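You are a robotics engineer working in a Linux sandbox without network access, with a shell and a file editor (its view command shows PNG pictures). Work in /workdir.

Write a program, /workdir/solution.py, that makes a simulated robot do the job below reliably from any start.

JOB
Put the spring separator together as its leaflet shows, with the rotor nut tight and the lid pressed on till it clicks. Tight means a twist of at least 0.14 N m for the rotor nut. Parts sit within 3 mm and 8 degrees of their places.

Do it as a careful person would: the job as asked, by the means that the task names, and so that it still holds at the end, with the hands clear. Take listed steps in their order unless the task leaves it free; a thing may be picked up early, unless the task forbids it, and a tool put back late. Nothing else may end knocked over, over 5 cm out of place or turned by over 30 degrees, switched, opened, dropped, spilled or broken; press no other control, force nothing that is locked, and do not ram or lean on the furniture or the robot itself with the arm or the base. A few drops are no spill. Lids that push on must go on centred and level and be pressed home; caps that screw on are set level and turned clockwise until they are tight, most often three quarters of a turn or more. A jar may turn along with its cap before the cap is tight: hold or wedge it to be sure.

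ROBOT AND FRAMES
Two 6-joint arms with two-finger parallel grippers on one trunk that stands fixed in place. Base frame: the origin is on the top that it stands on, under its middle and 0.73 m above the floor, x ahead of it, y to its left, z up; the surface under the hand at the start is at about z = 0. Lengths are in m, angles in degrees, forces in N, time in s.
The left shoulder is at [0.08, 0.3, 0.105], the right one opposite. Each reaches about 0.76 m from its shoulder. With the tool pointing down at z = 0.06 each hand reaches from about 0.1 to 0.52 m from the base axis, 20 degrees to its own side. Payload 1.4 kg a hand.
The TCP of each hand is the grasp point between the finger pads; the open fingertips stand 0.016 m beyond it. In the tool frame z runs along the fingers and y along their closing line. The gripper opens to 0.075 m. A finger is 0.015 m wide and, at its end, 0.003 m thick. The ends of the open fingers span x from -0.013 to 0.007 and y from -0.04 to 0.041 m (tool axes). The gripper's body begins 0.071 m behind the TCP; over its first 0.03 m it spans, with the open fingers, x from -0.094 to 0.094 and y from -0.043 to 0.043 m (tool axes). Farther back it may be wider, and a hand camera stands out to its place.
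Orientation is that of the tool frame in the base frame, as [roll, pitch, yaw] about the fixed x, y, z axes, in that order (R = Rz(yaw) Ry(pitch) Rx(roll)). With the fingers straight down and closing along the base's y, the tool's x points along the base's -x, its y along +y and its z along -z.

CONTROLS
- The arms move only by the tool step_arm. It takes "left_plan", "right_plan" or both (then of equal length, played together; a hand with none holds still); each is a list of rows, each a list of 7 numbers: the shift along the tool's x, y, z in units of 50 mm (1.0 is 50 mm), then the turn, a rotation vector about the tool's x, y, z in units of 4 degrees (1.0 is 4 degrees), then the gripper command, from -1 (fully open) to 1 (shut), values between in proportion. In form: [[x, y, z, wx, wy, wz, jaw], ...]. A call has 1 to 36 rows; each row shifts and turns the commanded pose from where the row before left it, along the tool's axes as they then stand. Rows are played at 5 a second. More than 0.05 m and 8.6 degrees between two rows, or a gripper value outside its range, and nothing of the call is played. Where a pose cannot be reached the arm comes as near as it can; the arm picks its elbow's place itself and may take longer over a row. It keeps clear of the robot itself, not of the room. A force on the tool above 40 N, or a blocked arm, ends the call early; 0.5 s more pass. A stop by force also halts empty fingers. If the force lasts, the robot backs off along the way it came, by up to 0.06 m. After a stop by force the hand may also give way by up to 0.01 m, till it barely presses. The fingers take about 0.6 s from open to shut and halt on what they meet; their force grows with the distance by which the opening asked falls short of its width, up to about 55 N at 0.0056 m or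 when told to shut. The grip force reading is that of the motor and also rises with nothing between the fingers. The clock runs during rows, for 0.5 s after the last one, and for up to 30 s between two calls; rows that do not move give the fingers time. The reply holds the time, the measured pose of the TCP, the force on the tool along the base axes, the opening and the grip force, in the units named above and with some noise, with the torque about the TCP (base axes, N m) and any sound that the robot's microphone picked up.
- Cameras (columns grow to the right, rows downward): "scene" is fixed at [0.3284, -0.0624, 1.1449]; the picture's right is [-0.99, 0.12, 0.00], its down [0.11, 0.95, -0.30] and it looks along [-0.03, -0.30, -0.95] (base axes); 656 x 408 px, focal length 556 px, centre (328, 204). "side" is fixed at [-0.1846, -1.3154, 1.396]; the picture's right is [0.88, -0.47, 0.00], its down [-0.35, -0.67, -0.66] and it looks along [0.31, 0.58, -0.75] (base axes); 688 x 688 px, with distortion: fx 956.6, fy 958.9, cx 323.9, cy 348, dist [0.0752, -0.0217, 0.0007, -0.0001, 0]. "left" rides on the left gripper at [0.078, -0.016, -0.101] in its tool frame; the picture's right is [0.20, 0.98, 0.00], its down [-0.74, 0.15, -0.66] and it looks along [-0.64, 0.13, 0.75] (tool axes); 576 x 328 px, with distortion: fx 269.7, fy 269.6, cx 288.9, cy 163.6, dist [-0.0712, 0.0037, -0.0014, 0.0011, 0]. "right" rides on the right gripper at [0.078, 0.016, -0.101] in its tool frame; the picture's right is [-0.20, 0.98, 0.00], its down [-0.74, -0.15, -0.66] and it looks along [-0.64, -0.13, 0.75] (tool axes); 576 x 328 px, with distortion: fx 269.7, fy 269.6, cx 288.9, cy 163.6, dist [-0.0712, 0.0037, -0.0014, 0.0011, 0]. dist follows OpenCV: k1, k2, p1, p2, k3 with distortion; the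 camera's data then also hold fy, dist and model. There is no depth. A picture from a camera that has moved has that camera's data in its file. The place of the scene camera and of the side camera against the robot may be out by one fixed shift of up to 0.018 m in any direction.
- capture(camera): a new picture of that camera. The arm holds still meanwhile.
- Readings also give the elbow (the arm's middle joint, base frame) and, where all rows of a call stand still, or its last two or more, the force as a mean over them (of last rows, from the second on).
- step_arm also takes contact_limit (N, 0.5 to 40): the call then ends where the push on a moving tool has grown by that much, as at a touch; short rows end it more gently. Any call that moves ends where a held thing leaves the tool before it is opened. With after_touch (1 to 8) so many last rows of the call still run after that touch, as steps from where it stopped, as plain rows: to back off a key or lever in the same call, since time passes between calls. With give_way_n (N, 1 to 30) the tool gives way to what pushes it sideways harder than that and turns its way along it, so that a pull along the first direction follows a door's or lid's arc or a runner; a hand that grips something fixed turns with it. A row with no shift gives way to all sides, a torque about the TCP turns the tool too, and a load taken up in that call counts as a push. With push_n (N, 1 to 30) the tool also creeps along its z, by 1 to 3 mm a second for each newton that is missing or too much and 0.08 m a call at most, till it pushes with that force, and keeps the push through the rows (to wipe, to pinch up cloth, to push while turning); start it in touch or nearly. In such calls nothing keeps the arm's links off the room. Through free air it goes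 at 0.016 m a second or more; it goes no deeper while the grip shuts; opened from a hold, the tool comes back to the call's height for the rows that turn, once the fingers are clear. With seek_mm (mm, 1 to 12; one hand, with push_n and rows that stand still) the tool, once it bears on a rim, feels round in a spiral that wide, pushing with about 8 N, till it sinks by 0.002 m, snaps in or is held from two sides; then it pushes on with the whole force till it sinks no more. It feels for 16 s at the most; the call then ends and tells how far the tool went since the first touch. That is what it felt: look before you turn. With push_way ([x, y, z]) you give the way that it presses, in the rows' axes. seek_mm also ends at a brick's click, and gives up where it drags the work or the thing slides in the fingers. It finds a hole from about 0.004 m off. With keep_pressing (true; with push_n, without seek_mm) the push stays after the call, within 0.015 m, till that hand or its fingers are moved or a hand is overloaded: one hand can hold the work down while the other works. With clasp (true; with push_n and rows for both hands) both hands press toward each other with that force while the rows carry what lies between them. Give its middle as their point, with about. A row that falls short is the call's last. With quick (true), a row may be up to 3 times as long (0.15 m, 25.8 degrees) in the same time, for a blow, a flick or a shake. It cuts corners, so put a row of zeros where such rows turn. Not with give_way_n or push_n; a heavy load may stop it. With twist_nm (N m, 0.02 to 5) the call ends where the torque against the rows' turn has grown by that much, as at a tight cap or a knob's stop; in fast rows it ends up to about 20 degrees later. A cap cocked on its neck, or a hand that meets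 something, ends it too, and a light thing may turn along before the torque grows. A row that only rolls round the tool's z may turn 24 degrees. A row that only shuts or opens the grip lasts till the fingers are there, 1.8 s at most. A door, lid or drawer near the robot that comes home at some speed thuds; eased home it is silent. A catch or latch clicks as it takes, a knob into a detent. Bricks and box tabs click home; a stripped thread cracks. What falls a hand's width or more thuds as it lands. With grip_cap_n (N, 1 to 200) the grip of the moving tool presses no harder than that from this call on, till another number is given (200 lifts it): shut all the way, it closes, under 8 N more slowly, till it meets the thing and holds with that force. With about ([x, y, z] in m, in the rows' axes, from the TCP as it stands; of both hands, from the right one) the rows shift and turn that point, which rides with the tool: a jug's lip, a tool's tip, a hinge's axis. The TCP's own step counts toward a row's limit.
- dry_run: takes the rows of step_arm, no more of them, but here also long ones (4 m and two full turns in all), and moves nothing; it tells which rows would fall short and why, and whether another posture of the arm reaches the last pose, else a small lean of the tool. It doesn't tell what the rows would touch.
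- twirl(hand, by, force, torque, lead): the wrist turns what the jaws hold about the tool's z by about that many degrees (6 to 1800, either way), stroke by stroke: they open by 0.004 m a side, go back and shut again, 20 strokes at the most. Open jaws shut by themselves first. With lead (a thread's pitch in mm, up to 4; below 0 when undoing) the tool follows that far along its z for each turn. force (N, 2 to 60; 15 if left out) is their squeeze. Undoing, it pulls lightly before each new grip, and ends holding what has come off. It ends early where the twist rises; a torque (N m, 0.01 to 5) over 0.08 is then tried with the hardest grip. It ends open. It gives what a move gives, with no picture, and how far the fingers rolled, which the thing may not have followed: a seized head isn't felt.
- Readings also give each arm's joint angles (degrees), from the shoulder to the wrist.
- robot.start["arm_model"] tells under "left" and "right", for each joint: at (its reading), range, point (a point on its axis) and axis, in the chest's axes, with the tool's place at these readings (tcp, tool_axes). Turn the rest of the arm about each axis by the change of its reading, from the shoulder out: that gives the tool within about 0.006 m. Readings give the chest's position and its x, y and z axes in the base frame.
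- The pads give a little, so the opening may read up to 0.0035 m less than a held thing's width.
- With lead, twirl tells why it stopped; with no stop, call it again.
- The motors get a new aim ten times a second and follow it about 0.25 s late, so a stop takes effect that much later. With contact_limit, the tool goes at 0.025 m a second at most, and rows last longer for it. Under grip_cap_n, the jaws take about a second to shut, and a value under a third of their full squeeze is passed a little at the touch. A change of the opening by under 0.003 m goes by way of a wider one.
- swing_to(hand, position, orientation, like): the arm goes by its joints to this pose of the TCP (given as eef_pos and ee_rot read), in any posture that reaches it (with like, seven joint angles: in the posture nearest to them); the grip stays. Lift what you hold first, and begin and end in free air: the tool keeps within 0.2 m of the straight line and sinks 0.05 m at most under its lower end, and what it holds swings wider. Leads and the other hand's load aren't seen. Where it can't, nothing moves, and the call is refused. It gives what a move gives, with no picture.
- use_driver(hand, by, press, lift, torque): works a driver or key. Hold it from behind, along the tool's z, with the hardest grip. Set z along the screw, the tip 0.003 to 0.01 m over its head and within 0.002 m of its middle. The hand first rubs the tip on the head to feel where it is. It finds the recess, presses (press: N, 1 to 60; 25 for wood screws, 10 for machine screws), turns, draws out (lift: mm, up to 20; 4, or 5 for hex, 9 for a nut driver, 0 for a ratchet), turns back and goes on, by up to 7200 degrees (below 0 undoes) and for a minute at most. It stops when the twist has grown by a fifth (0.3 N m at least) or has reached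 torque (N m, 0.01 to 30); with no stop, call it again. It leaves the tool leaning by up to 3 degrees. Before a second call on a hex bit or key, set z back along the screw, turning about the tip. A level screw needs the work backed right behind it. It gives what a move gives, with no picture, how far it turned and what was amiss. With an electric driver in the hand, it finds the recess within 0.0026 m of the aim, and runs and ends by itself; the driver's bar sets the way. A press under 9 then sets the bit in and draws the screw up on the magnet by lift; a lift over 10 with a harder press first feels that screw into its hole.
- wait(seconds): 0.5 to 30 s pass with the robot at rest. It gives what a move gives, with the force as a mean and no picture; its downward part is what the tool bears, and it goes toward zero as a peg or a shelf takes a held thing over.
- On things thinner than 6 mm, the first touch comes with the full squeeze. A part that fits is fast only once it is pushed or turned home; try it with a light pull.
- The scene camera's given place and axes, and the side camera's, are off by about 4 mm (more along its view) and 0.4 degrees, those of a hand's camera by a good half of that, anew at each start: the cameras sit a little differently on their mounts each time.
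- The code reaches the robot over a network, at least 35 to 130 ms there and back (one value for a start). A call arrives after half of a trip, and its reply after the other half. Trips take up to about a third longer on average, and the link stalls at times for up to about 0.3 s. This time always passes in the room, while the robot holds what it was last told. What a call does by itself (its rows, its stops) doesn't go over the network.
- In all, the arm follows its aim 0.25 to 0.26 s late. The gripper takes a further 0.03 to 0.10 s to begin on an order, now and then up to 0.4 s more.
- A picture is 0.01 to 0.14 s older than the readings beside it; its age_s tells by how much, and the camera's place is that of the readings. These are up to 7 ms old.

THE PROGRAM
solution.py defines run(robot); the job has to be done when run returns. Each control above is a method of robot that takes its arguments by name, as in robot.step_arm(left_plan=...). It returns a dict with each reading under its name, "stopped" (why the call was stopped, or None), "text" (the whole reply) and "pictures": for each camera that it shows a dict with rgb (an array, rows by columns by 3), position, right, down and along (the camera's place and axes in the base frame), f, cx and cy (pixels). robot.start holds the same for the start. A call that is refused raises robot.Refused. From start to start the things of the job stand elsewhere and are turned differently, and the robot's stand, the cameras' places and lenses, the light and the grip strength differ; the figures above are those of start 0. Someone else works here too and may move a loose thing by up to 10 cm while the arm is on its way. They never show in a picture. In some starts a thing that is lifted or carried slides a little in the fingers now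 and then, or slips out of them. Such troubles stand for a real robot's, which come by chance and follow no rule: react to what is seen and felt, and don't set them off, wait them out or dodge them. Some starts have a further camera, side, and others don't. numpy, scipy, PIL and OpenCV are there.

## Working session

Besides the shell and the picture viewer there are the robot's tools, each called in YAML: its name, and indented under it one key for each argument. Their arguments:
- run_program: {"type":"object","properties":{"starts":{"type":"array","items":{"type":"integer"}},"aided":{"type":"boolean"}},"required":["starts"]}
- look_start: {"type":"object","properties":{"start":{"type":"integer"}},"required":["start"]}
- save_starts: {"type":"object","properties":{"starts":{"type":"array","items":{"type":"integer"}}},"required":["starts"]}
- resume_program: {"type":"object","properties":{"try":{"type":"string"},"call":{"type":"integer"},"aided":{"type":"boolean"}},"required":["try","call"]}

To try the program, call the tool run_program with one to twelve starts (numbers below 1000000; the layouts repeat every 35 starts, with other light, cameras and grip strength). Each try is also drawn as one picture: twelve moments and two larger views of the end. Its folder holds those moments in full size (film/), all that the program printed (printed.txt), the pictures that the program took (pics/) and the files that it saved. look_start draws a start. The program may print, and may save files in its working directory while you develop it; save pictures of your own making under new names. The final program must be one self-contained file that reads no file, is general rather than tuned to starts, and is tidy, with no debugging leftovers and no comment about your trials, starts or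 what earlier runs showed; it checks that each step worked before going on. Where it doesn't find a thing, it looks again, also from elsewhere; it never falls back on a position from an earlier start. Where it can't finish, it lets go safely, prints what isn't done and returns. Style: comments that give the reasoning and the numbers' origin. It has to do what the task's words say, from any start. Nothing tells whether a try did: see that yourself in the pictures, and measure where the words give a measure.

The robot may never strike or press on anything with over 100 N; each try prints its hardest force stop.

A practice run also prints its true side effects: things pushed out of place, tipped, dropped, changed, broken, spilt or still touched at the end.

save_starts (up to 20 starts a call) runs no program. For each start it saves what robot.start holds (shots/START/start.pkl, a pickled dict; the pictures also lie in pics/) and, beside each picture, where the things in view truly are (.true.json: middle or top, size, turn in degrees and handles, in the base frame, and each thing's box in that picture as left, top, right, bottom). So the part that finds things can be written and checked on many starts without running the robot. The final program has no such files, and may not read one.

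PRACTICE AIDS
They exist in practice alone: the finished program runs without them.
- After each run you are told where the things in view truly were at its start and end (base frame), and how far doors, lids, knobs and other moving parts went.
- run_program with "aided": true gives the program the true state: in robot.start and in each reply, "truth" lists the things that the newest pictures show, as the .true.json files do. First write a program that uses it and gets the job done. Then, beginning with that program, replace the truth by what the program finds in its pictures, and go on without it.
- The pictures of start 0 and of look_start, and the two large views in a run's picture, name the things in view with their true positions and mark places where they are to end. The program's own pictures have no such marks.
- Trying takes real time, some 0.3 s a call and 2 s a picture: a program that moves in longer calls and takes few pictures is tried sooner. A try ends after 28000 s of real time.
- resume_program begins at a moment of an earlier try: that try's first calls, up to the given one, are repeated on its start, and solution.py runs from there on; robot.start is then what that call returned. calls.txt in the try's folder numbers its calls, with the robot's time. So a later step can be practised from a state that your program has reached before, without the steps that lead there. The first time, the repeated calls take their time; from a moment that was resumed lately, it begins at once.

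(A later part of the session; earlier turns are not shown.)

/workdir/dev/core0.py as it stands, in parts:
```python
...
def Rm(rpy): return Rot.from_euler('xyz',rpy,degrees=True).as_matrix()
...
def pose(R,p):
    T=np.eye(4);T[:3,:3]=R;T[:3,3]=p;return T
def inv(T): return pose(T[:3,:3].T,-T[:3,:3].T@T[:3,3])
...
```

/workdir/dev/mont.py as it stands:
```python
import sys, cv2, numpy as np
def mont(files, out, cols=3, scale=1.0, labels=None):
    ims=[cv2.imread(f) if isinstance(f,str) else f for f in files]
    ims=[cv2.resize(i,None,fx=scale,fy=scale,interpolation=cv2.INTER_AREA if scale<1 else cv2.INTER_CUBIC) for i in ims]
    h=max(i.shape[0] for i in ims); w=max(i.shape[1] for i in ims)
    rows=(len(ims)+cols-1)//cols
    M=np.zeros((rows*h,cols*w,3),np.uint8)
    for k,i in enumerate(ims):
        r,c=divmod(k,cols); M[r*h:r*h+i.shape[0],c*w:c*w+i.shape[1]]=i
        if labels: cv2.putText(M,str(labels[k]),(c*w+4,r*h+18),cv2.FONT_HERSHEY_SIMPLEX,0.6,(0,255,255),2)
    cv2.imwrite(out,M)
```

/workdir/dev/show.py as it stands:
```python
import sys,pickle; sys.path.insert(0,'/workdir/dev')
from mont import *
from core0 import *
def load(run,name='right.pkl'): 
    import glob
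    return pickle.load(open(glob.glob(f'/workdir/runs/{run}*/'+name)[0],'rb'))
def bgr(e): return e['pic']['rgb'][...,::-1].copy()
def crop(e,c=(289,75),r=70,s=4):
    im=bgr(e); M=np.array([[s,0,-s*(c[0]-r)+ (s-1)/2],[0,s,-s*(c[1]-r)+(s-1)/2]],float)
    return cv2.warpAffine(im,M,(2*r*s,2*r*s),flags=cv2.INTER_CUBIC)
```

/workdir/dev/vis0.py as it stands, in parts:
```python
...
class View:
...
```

View /workdir/dev/m.png

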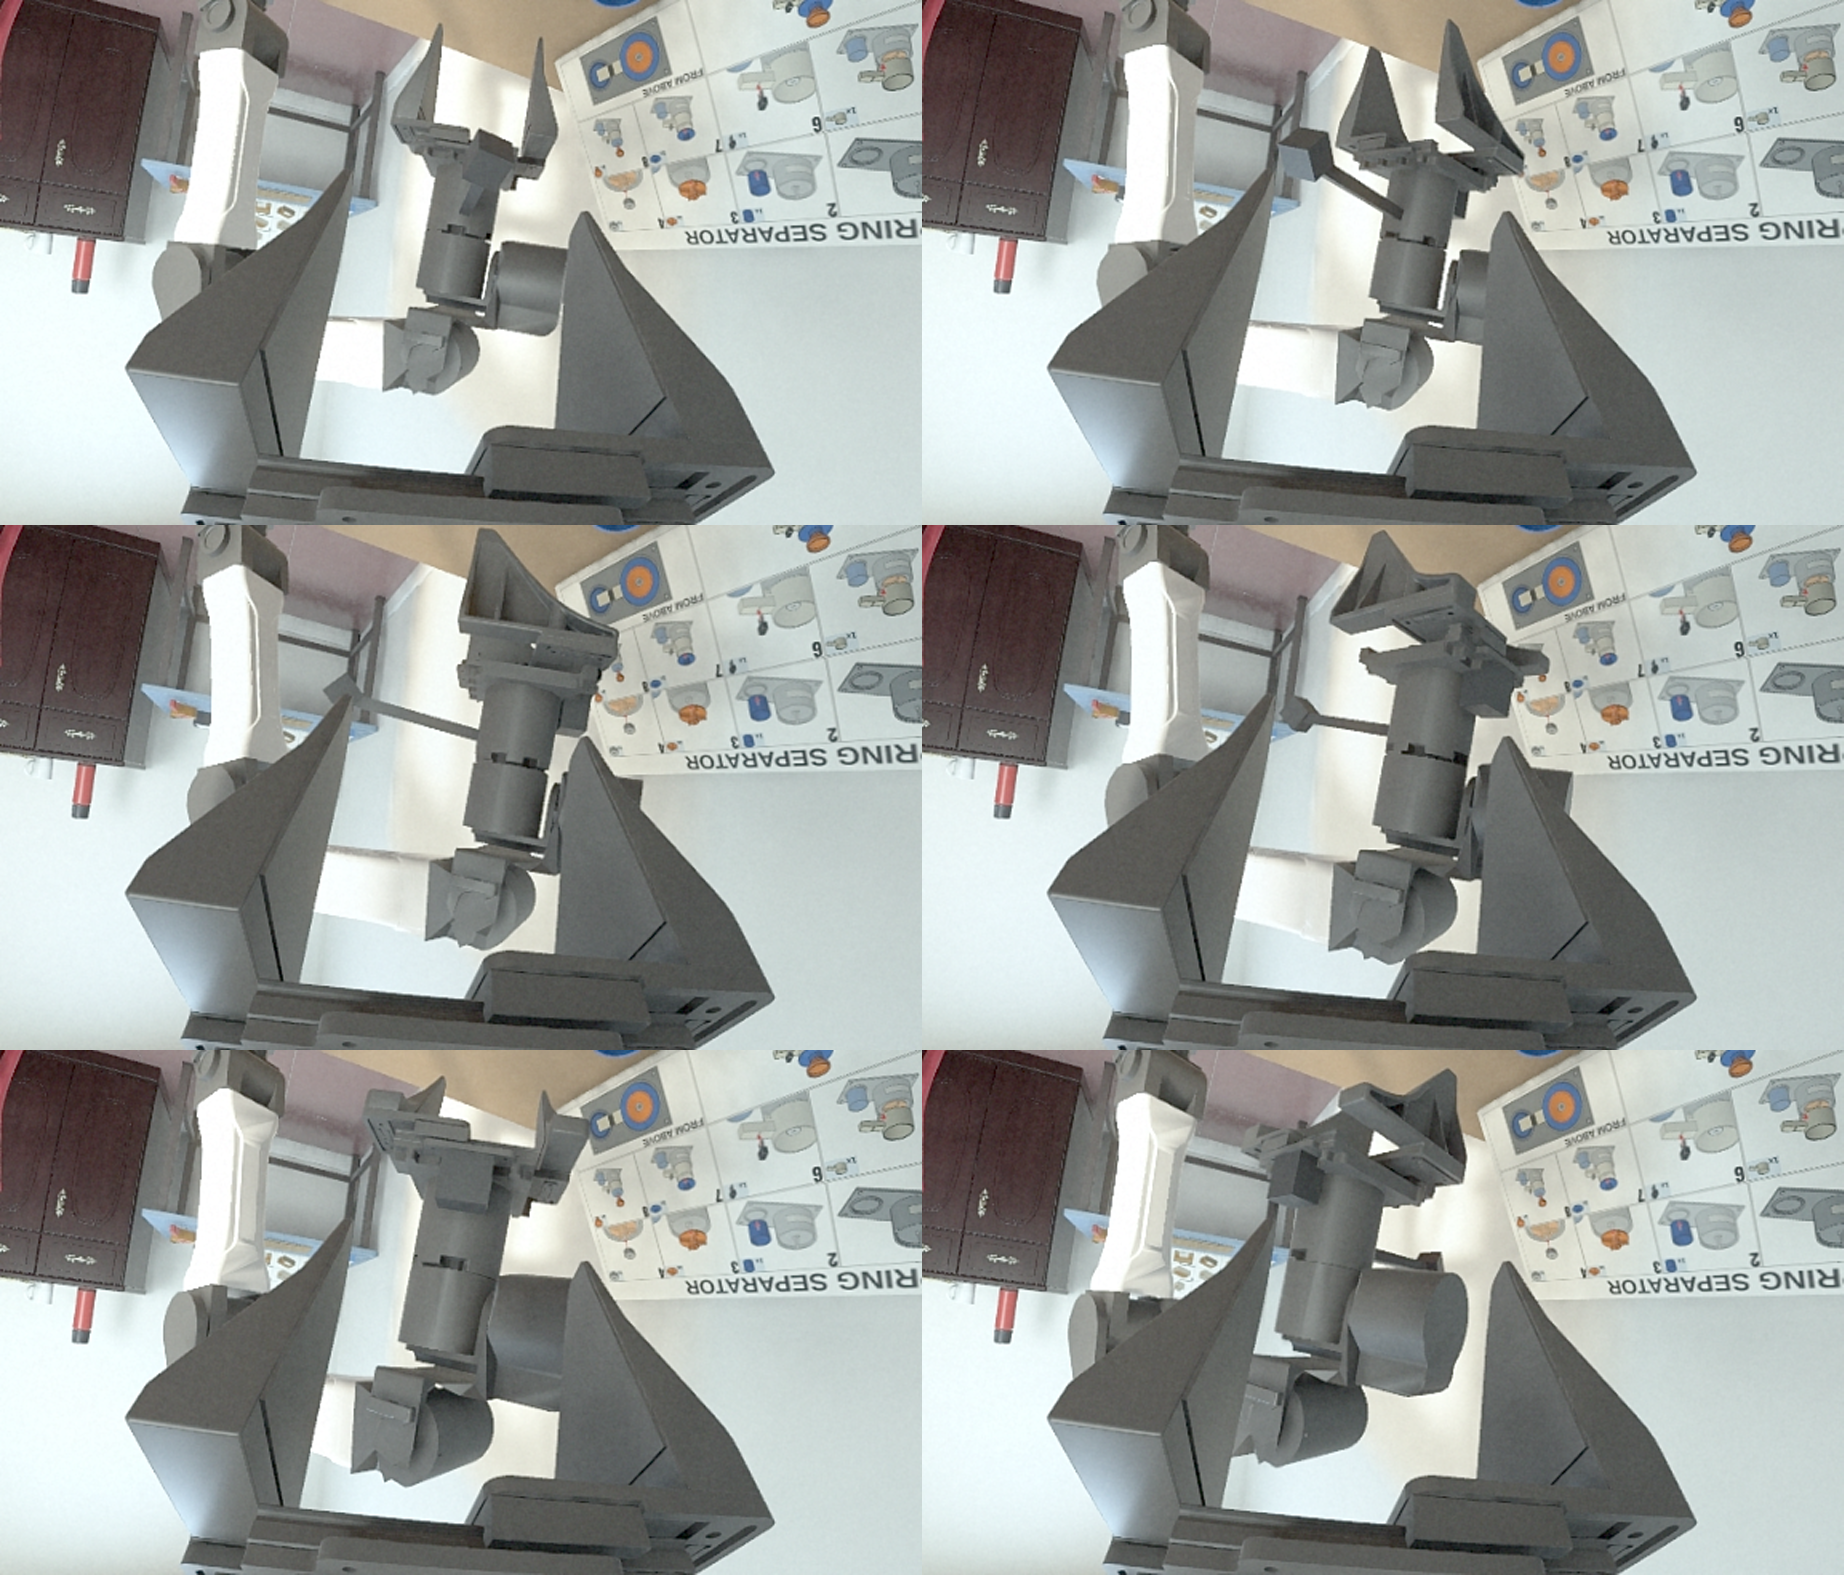

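View /workdir/dev/m2.png

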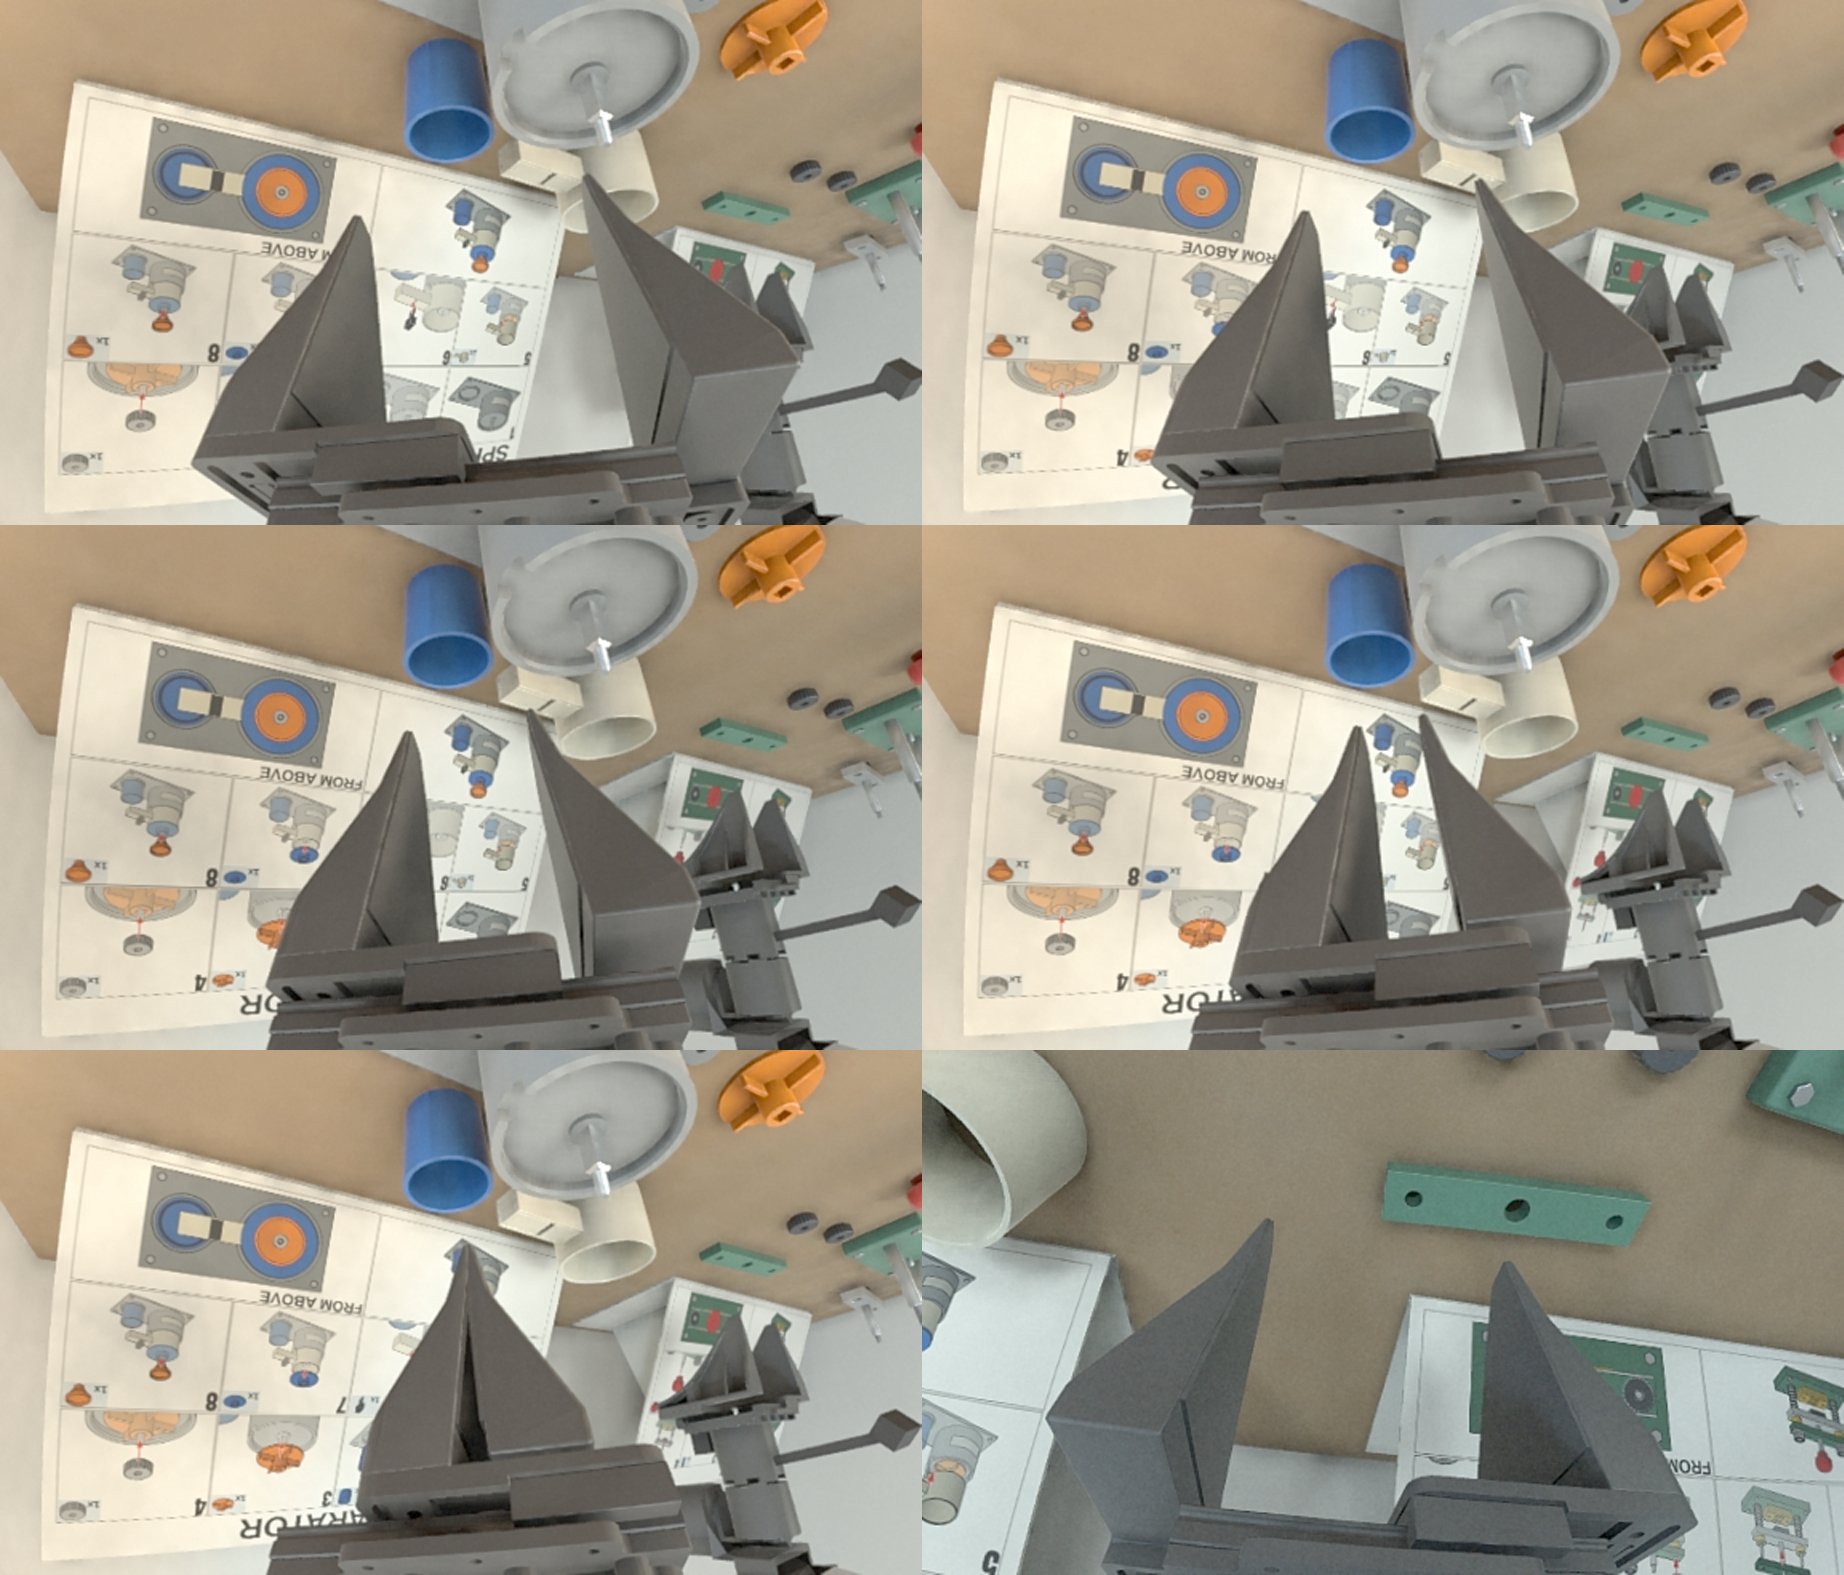

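```bash
cd /workdir; cat > dev/grip0.py <<'EOF'
import sys; sys.path.insert(0,'/workdir/dev')
from ba import *
np.set_printoptions(linewidth=200,suppress=True,precision=1)
R=load('006'); st=pickle.load(open('shots/12/start.pkl','rb'))
cam=inv(pose(Rm(st['right_ee_rot']),st['right_eef_pos']))@View(st['pictures']['right']).T
v=View(R[0]['pic'])
org=[(0,0),(922,0),(0,525),(922,525),(0,1050)]
def tri(obs,sg):
    A=0;b=0
    for i,p in obs.items():
        d=cam[:3,:3]@v.ray((np.array(p)-org[i]+0.5)/1.6-0.5)[0]; o=cam[:3,3]-[0,sg*R[i]['open']/2,0]
        M=np.eye(3)-np.outer(d,d); A=A+M;b=b+M@o
    return np.linalg.solve(A,b)*1000
def plane(i,p,sg,ax,val):
    d=cam[:3,:3]@v.ray((np.array(p)-org[i]+0.5)/1.6-0.5)[0]; o=cam[:3,3]-[0,sg*R[i]['open']/2,0]
    return (o+d*(val/1000-o[ax])/d[ax])*1000
print('L tip',tri({0:(357,216),2:(408,732),3:(1357,727)},-1))
print('L tipback',tri({0:(371,239),2:(421,756)},-1),plane(0,(371,239),-1,1,0))
print('L inner base',tri({0:(272,434),3:(1320,946)},-1))
print('L kink',tri({0:(232,374),3:(1265,878)},-1))
print('L corner',tri({0:(193,464),2:(267,982),4:(358,1500)},-1))
print('L back edge',plane(0,(385,420),-1,1,0),plane(0,(378,330),-1,1,0))
print('L slider',tri({0:(457,419),2:(553,933),4:(660,1446)},-1))
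print('R tip',tri({0:(585,176),2:(531,710),3:(1422,715)},1))
print('R kink1',tri({0:(640,232),3:(1447,770)},1))
print('R kink2',tri({0:(782,333),3:(1558,878),4:(581,1410)},1))
print('R corner',tri({0:(797,360),3:(1570,908),2:(699,903)},1))
print('R inner',tri({0:(694,377),2:(594,913),3:(1466,923)},1))
print('R back',plane(0,(633,447),1,1,0),plane(0,(600,300),1,1,0),plane(0,(584,200),1,1,0))
print('R far',tri({0:(743,480),2:(683,975)},1))
print(cam*1000)
EOF
python3 dev/grip0.py
```

```text
L tip [ 0.9  1.5 22. ]
L tipback [-8.6  3.6 20.3] [-14.6   0.   28.8]
L inner base [  2.3  -1.9 -57.9]
L kink [  7.9 -14.  -44.4]
L corner [  2.6 -18.9 -63.5]
L back edge [-53.5   0.  -24.9] [-35.2   0.    0.9]
L slider [  3.7  38.2 -59.2]
R tip [ 0.2  5.  23.4]
R kink1 [  8.2   9.4 -17.5]
R kink2 [  6.1  26.2 -51.1]
R corner [  1.8  28.1 -55.1]
R inner [  3.1   8.3 -56. ]
R back [-30.    0.  -53.2] [-15.2   0.  -17.3] [5.8 0.  2. ]
R far [-36.3  27.9 -57.2]
[[-202.7 -738.6 -643.    77.8]
 [ 979.2 -152.2 -133.9   17.3]
 [   1.  -656.8  754.1 -100.7]
 [   0.     0.     0.  1000. ]]
```

```bash
cd /workdir; python3 - <<'EOF'
import sys; sys.path.insert(0,'dev')
from show import *
L=load('006','left.pkl')
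g=lambda im:(255*(im/255.)**0.5).astype(np.uint8)
mont([g(crop(e,(295,100),100,3)) for e in L if e['tag'].startswith('yaw')],'dev/m.png',3,1)
EOF
```

```text
(no output)
```

View /workdir/dev/m.png

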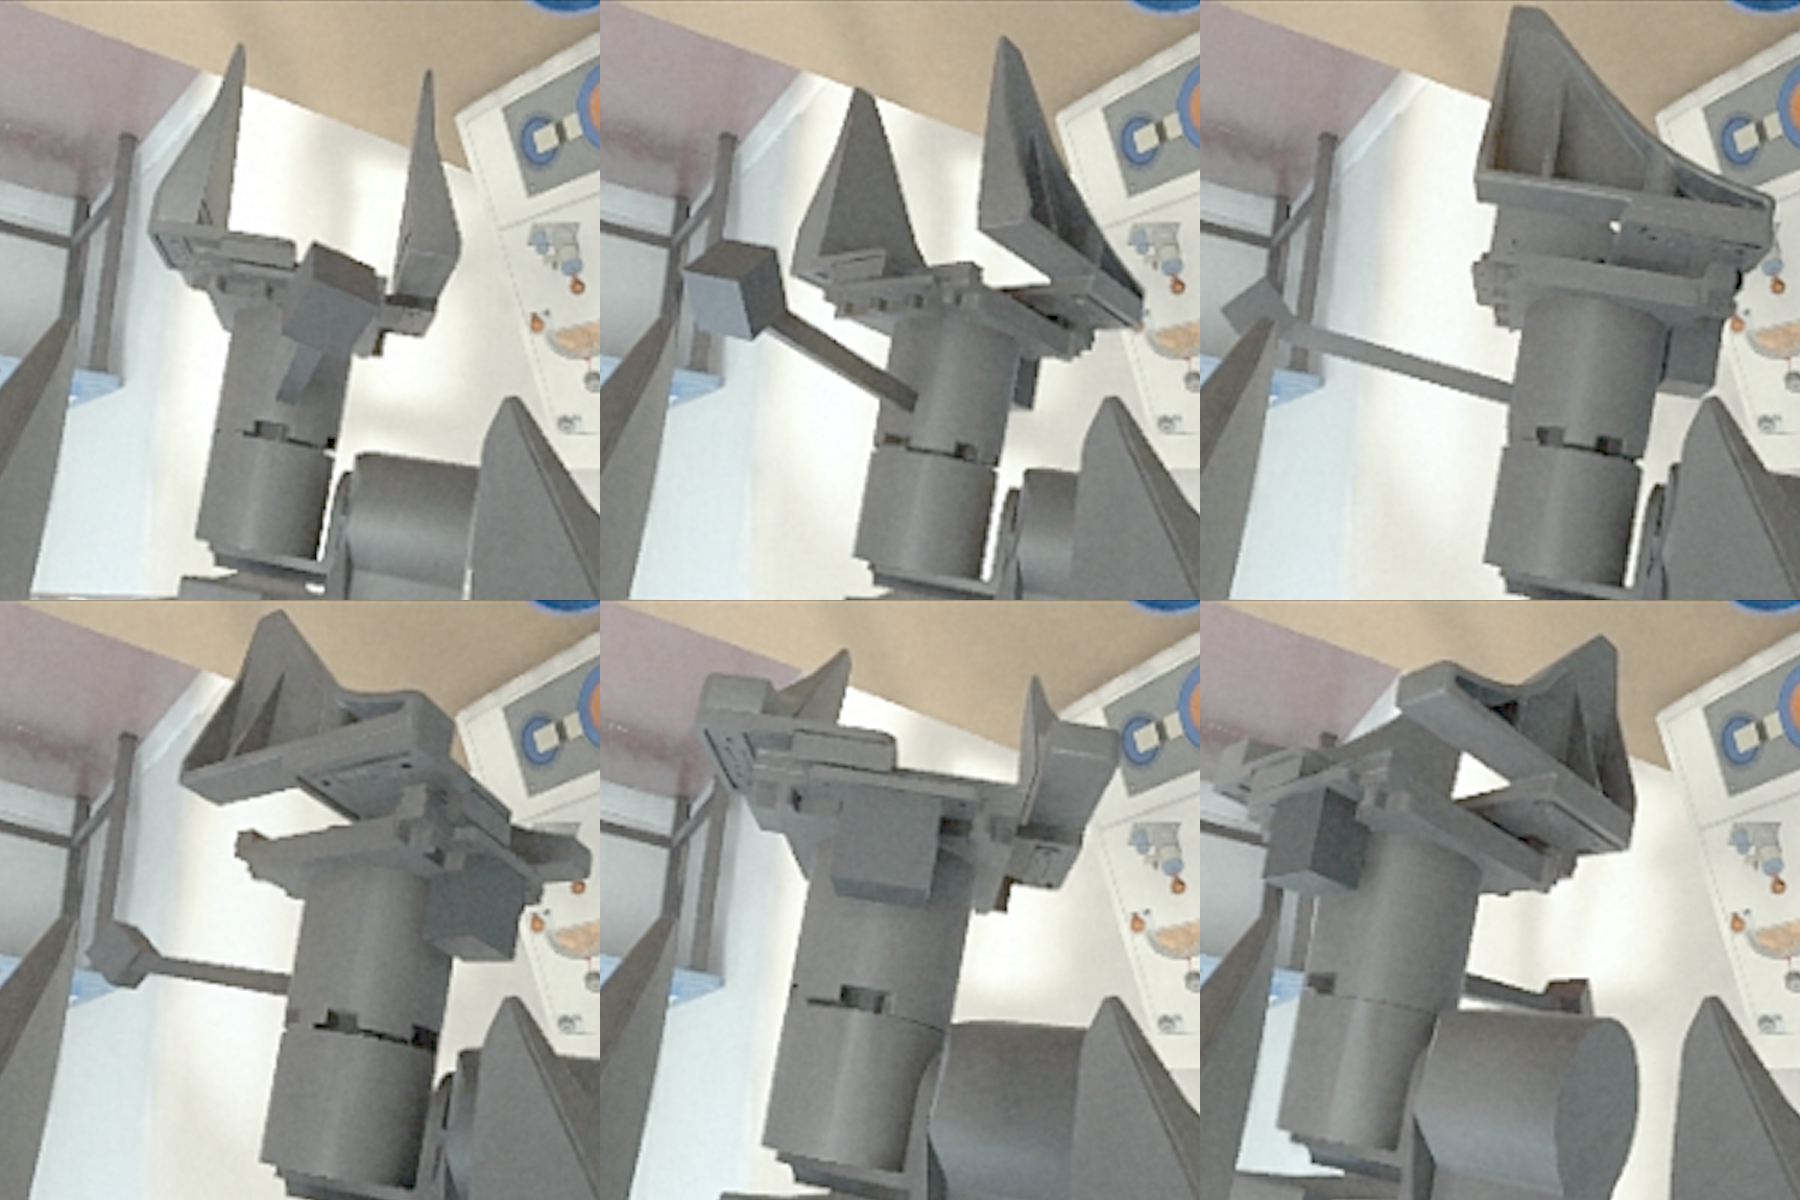

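```bash
cd /workdir; ls; ls dev; cat dev/core0.py; cat dev/vis0.py
```

```text
dev
pics
runs
shots
solution.py
start0
Cs5.pkl
ba.py
ba5.pkl
ba5b.pkl
base0.py
core0.py
grip0.py
kerr.py
kin.py
m.png
m2.png
model1.py
mont.py
sc0.png
sc1.png
sc2.png
show.py
vis0.py
import numpy as np, pickle, cv2
from scipy.spatial.transform import Rotation as Rot
def rotv(v): return Rot.from_rotvec(v).as_matrix()
def Rm(rpy): return Rot.from_euler('xyz',rpy,degrees=True).as_matrix()
def Rz(d): return Rm([0,0,d])
def Ry(d): return Rm([0,d,0])
def Rx(d): return Rm([d,0,0])
DOWN=Rm([180,0,180])
def pose(R,p):
    T=np.eye(4);T[:3,:3]=R;T[:3,3]=p;return T
def inv(T): return pose(T[:3,:3].T,-T[:3,:3].T@T[:3,3])
def wrap(a): return (a+180)%360-180
class Kin:
    def __init__(s,start,side):
        m=start['arm_model'][side]; c=np.array(start['chest position'])
        s.idx=[i for i in range(7) if m['range'][i][1]>m['range'][i][0]]
        s.q0=np.array(m['at'])[s.idx]; s.lim=np.array(m['range'])[s.idx]
        s.P=np.array(m['point'])[s.idx]+c; s.A=np.array(m['axis'])[s.idx]; s.A/=np.linalg.norm(s.A,axis=1)[:,None]
        s.T0=pose(Rot.from_matrix(np.array(m['tool_axes']).T).as_matrix(),np.array(m['tcp'])+c)
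        P,A=s.P,s.A
        W=P[5]+A[5]*((P[4]-P[5])@A[5])
        s.w=(inv(s.T0)@np.r_[W,1])[:3]
        u=W-P[0];u[2]=0;u/=np.linalg.norm(u); v=np.cross([0,0,1],u)
        s.sh=np.array([(P[1]-P[0])@u,P[1][2]])
        fl=lambda d:np.hypot(d@u,d[2])
        s.l=[fl(P[2]-P[1]),fl(P[3]-P[2]),(W-P[3])@(np.cross(v,A[4])*np.sign(np.cross(v,A[4])@(W-P[3])))]
        s.sign=np.sign([A[0][2],A[1]@v,A[2]@v,A[3]@v,A[4]@np.cross(s.T0[:3,2],v),A[5]@s.T0[:3,2]])
        s.a0=s.angles(s.T0[None])[0]
    def angles(s,T):
        R=T[...,:3,:3]; W=T[...,:3,3]+R@s.w-np.r_[s.P[0][:2],0]
        yaw=np.arctan2(W[...,1],W[...,0]); z=R[...,2]; o=np.zeros_like(yaw)
        u=np.stack([np.cos(yaw),np.sin(yaw),o],-1); v=np.stack([-np.sin(yaw),np.cos(yaw),o],-1)
        pitch=np.arctan2((z*u).sum(-1),-z[...,2]); side=np.arcsin(np.clip((z*v).sum(-1),-1,1))
        r=np.hypot(W[...,0],W[...,1])-s.l[2]*np.sin(pitch)-s.sh[0]; h=W[...,2]+s.l[2]*np.cos(pitch)-s.sh[1]
        d=np.hypot(r,h)
        with np.errstate(invalid='ignore'):
            up=np.arctan2(r,h)-np.arccos((s.l[0]**2+d*d-s.l[1]**2)/(2*s.l[0]*d))
            el=np.arccos((d*d-s.l[0]**2-s.l[1]**2)/(2*s.l[0]*s.l[1]))
        a5=u*np.cos(pitch)[...,None]+np.array([0,0,1.])*np.sin(pitch)[...,None]
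        roll=np.arctan2((R[...,1]*a5).sum(-1),-(R[...,0]*a5).sum(-1))
        return np.degrees(np.stack([yaw,up,el,np.pi-pitch-up-el,side,roll],-1))
    def ik(s,T):
        a=s.angles(np.asarray(T))
        q=s.q0+s.sign*(a-s.a0)
        q[...,5]=wrap(q[...,5])
        return q
    def margin(s,q):
        return np.nan_to_num(np.minimum(q-s.lim[:,0],s.lim[:,1]-q).min(-1),nan=-99)
    def chain(s,q):
        R=np.eye(3);t=np.zeros(3);P=[];A=[]
        for i in range(6):
            P.append(R@s.P[i]+t);A.append(R@s.A[i])
            r=rotv(s.A[i]*np.radians(q[i]-s.q0[i]))
            t=t+R@(s.P[i]-r@s.P[i]);R=R@r
        return pose(R,t)@s.T0,np.array(P),np.array(A)
    def fk(s,q): return s.chain(q)[0]
class Arm:
    def __init__(s,robot,side):
        s.r=robot; s.side=side; s.last=robot.start; s.jaw=-1; s.k=Kin(robot.start,side); s.log=[]
        p=robot.start['pictures'][side]
        s.cam=inv(s.T())@pose(np.array([p['right'],p['down'],p['along']]).T,p['position'])
    def T(s): return pose(Rm(s.last[s.side+'_ee_rot']),s.last[s.side+'_eef_pos'])
    def q(s): return np.array(s.last[s.side+'_joint angles'])[s.k.idx]
    def rows(s,Ts):
        out=[]
        for a,b in zip(Ts[:-1],Ts[1:]):
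            d=inv(a)@b
            out.append([float(v) for v in np.r_[d[:3,3]/0.05,np.degrees(Rot.from_matrix(d[:3,:3]).as_rotvec())/4,s.jaw]])
        return out
    def line(s,T0,T1,step=0.025,ang=6):
        rv=Rot.from_matrix(T0[:3,:3].T@T1[:3,:3]).as_rotvec()
        n=max(1,int(np.ceil(max(np.linalg.norm(T1[:3,3]-T0[:3,3])/step,np.degrees(np.linalg.norm(rv))/ang))))
        return [pose(T0[:3,:3]@rotv(rv*t),T0[:3,3]*(1-t)+T1[:3,3]*t) for t in np.linspace(0,1,n+1)]
    def jline(s,q0,q1,step=0.035,ang=7):
        for n in range(1,200):
            Ts=[s.k.fk(q0+(q1-q0)*t) for t in np.linspace(0,1,n+1)]
            r=np.array(s.rows(Ts))
            if np.linalg.norm(r[:,:3],axis=1).max()*0.05<step and np.linalg.norm(r[:,3:6],axis=1).max()*4<ang: return Ts
    def play(s,rows,**k):
        for i in range(0,len(rows),36):
            s.last=s.r.step_arm(**{s.side+'_plan':rows[i:i+36]},**k)
        return s.last
    def rep(s,T1,tag=''):
        T=s.T()
        print(tag,np.round(T1[:3,3],4),'err mm',np.round((T[:3,3]-T1[:3,3])*1000,1),'deg',np.round(np.degrees(Rot.from_matrix(T[:3,:3]@T1[:3,:3].T).as_rotvec()),1),s.last['stopped'],s.last[s.side+'_ft_force'],s.q(),[k for k in s.last if 'reach' in k])
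    def go(s,T1,step=0.025,**k):
        s.play(s.rows(s.line(s.T(),T1,step)),**k); s.rep(T1,'go')
    def jgo(s,*Ts):
        q=s.k.ik(s.T()); P=[s.k.fk(q)]
        for T1 in Ts:
            q1=s.k.ik(T1); P+=s.jline(q,q1)[1:]; q=q1
        s.play(s.rows(P)); s.rep(T1,'jgo')
    def shot(s,tag='',cam=None):
        c=s.r.capture(camera=cam or s.side)
        s.log.append(dict(tag=tag,cam=cam or s.side,pic=c['pictures'][cam or s.side],T=s.T(),q=s.q(),open=s.last[s.side+'_opening'],truth=c.get('truth')))
        return c
    def save(s,name=None): pickle.dump(s.log,open(name or s.side+'.pkl','wb'))
    def viewpose(s,tgt,R,px,dist):
        d=np.array([(px[0]-289)/270,(px[1]-164)/270,1]);d*=dist/np.linalg.norm(d)
        return pose(R,np.array(tgt)-R@(s.cam[:3,:3]@d+s.cam[:3,3]))
def truth(robot):
    t=robot.start['truth']
    t=t['things'] if isinstance(t,dict) else t
    return {x['name']:x for x in t}
import numpy as np, cv2
from scipy.spatial import ConvexHull
from scipy.spatial.transform import Rotation as Rot
from core0 import pose, inv, Rz, rotv
def apply(T,p): return p@T[:3,:3].T+T[:3,3]
def unit(v): return v/np.maximum(np.linalg.norm(v,axis=-1,keepdims=True),1e-12)
class Shape:
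    def __init__(s,gap=2.0):
        s.P=[];s.D=[];s.cones=[];s.hulls=[];s.gap=gap; s.N=[]
    def line(s,a,b,n=None):
        a,b=np.array(a,float),np.array(b,float); n=n or max(2,int(np.linalg.norm(b-a)/s.gap))
        t=(np.arange(n)+0.5)/n
        s.P.append((a+np.outer(t,b-a))/1000); s.D.append(np.tile(unit(b-a),(n,1))); return s
    def loop(s,pts,n=None):
        for a,b in zip(pts,pts[1:]+pts[:1]): s.line(a,b,n)
        return s
    def circle(s,r,z,c=(0,0),skip=0,n=None):
        n=n or max(12,int(2*np.pi*r/s.gap)); a=np.radians(skip+(360-2*skip)*(np.arange(n)+0.5)/n)
        s.P.append(np.c_[c[0]+r*np.cos(a),c[1]+r*np.sin(a),np.full(n,z)]/1000); s.D.append(np.c_[-np.sin(a),np.cos(a),0*a]); return s
    def lathe(s,prof,c=(0,0),skip=0,n=None,quiet=()):
        for i,((r0,z0),(r1,z1)) in enumerate(zip(prof,prof[1:]+prof[:1])):
            if r0>0 or r1>0: s.cones.append(np.array([c[0],c[1],r0,z0,r1,z1])/1000)
            if r0>0 and i not in quiet: s.circle(r0,z0,c,skip,n)
        return s
    def hull(s,pts):
        s.hulls.append(np.unique(ConvexHull(np.array(pts)/1000).equations.round(7),axis=0)); return s
    def box(s,x,y,z,yaw=0,n=None):
        v=np.array([[a,b,c] for a in x for b in y for c in z],float)@Rz(yaw).T
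        for i in range(8):
            for k in (1,2,4):
                if not i&k: s.line(v[i],v[i+k],n)
        return s.hull(v)
    def edges(s,eye):
        P,D=list(s.P),list(s.D)
        for cx,cy,r0,z0,r1,z1 in s.cones:
            if z1-z0<0.002: continue
            k=(r1-r0)/(z1-z0); ex,ey=eye[0]-cx,eye[1]-cy
            c=np.clip((r0+k*(eye[2]-z0))/np.hypot(ex,ey),-1,1)
            for sg in (-1,1):
                a=np.arctan2(ey,ex)+sg*np.arccos(c); t=(np.arange(10)+0.5)/10
                r=r0+t*(r1-r0); z=z0+t*(z1-z0)
                p=np.c_[cx+r*np.cos(a),cy+r*np.sin(a),z]
                if abs(c)==1: p=p*np.nan
                P.append(p); D.append(np.tile(unit(np.array([k*np.cos(a),k*np.sin(a),1])),(10,1)))
        return np.vstack(P),np.vstack(D)
    def hides(s,eye,P,eps=0.0008):
        d=P-eye; L=np.linalg.norm(d,axis=1); d=d/L[:,None]; out=np.zeros(len(P),bool)
        with np.errstate(all='ignore'):
            for cx,cy,r0,z0,r1,z1 in s.cones:
                ex,ey=eye[0]-cx,eye[1]-cy
                if abs(z1-z0)<1e-6:
                    t=(z0-eye[2])/d[:,2]; r=np.hypot(ex+t*d[:,0],ey+t*d[:,1])
                    out|=(t>0)&(t<L-eps)&(r>min(r0,r1))&(r<max(r0,r1)); continue
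                k=(r1-r0)/(z1-z0); re=r0+k*(eye[2]-z0)
                A=d[:,0]**2+d[:,1]**2-(k*d[:,2])**2; B=ex*d[:,0]+ey*d[:,1]-k*re*d[:,2]; C=ex*ex+ey*ey-re*re
                q=np.sqrt(B*B-A*C)
                for t in ((-B-q)/A,(-B+q)/A):
                    z=eye[2]+t*d[:,2]
                    out|=(t>0)&(t<L-eps)&(z>min(z0,z1))&(z<max(z0,z1))
            for H in s.hulls:
                den=d@H[:,:3].T; t=-(H[:,:3]@eye+H[:,3])/den
                t0=np.where(den<0,t,0).max(1); t1=np.where(den>=0,t,9).min(1)
                out|=(t0<t1)&(t0<L-eps)
        return out
class View:
    def __init__(s,pic):
        s.rgb=pic['rgb']; s.img=cv2.GaussianBlur(s.rgb.astype(np.float32),(0,0),0.6)
        s.f=np.array([pic['f'],pic.get('fy',pic['f'])]); s.c=np.array([pic['cx'],pic['cy']]); s.k=np.array(pic.get('dist',np.zeros(5)),float)
        s.T=pose(Rot.from_matrix(np.array([pic['right'],pic['down'],pic['along']]).T).as_matrix(),pic['position'])
        s.h,s.w=s.rgb.shape[:2]
    def project(s,P):
        z=np.where(P[...,2]>0.01,P[...,2],np.nan); x,y=P[...,0]/z,P[...,1]/z; r=x*x+y*y; k1,k2,p1,p2,k3=s.k
        g=np.where(r<3,1+r*(k1+r*(k2+r*k3)),np.nan)
        return np.stack([x*g+2*p1*x*y+p2*(r+2*x*x),y*g+p1*(r+2*y*y)+2*p2*x*y],-1)*s.f+s.c-OFF
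    def ray(s,uv):
        K=np.array([[s.f[0],0,s.c[0]-OFF],[0,s.f[1],s.c[1]-OFF],[0,0,1]])
        p=cv2.undistortPoints(np.array(uv,float).reshape(-1,1,2),K,s.k).reshape(-1,2)
        return unit(np.c_[p,np.ones(len(p))])
    def inside(s,uv,m=3): return (uv[...,0]>m)&(uv[...,0]<s.w-1-m)&(uv[...,1]>m)&(uv[...,1]<s.h-1-m)
    def profile(s,uv,n,reach):
        t=np.arange(-reach-1,reach+1.01,0.5); tg=np.c_[-n[:,1],n[:,0]]
        acc=0
        for o in (-1,0,1):
            g=((uv+o*tg)[:,None]+t[None,:,None]*n[:,None]).astype(np.float32)
            acc=acc+cv2.remap(s.img,g[...,0],g[...,1],cv2.INTER_LINEAR,borderMode=cv2.BORDER_REPLICATE)
        return t[1:-1],np.linalg.norm(acc[:,2:]-acc[:,:-2],axis=2)/3
    def match(s,uv,n,sig):
        t,g=s.profile(uv,n,int(np.ceil(2.5*sig)))
        a,b,c=g[:,:-2],g[:,1:-1],g[:,2:]; t=t[1:-1]
        sc=np.where((b>=a)&(b>c),np.sqrt(b)*np.exp(-0.5*(t/sig)**2),0)
        j=sc.argmax(1); i=np.arange(len(j)); a,b,c=a[i,j],b[i,j],c[i,j]
        return t[j]+0.25*(a-c)/np.minimum(a-2*b+c,-1e-6)*(sc[i,j]>0),b*(sc[i,j]>0)
OFF=0.5
def visible(view,shape,T,others=()):
    eye=inv(T)[:3,3]; P,D=shape.edges(eye)
    Pc=apply(T,P); uv=view.project(Pc); ok=view.inside(uv)
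    i=np.flatnonzero(ok)
    i=i[~shape.hides(eye,P[i]+0)]
    for sh,To in others:
        Ti=inv(To); i=i[~sh.hides(Ti[:3,3],apply(Ti,Pc[i]))]
    tg=view.project(Pc[i]+1e-4*D[i]@T[:3,:3].T)-uv[i]; tg=unit(tg)
    return i,P[i],uv[i],np.c_[-tg[:,1],tg[:,0]]
def draw(view,items,others=(),scale=3,box=None):
    im=cv2.resize(view.rgb[...,::-1].copy(),None,fx=scale,fy=scale,interpolation=cv2.INTER_CUBIC)
    for sh,T in items:
        _,_,uv,_=visible(view,sh,T,[o for o in list(items)+list(others) if o[1] is not T])
        for u in uv: cv2.circle(im,tuple(np.round(((u+0.5)*scale-0.5)*16).astype(int)),16,(0,255,0),-1,cv2.LINE_AA,4)
    if box is not None: im=im[box[1]*scale:box[3]*scale,box[0]*scale:box[2]*scale]
    return im
```

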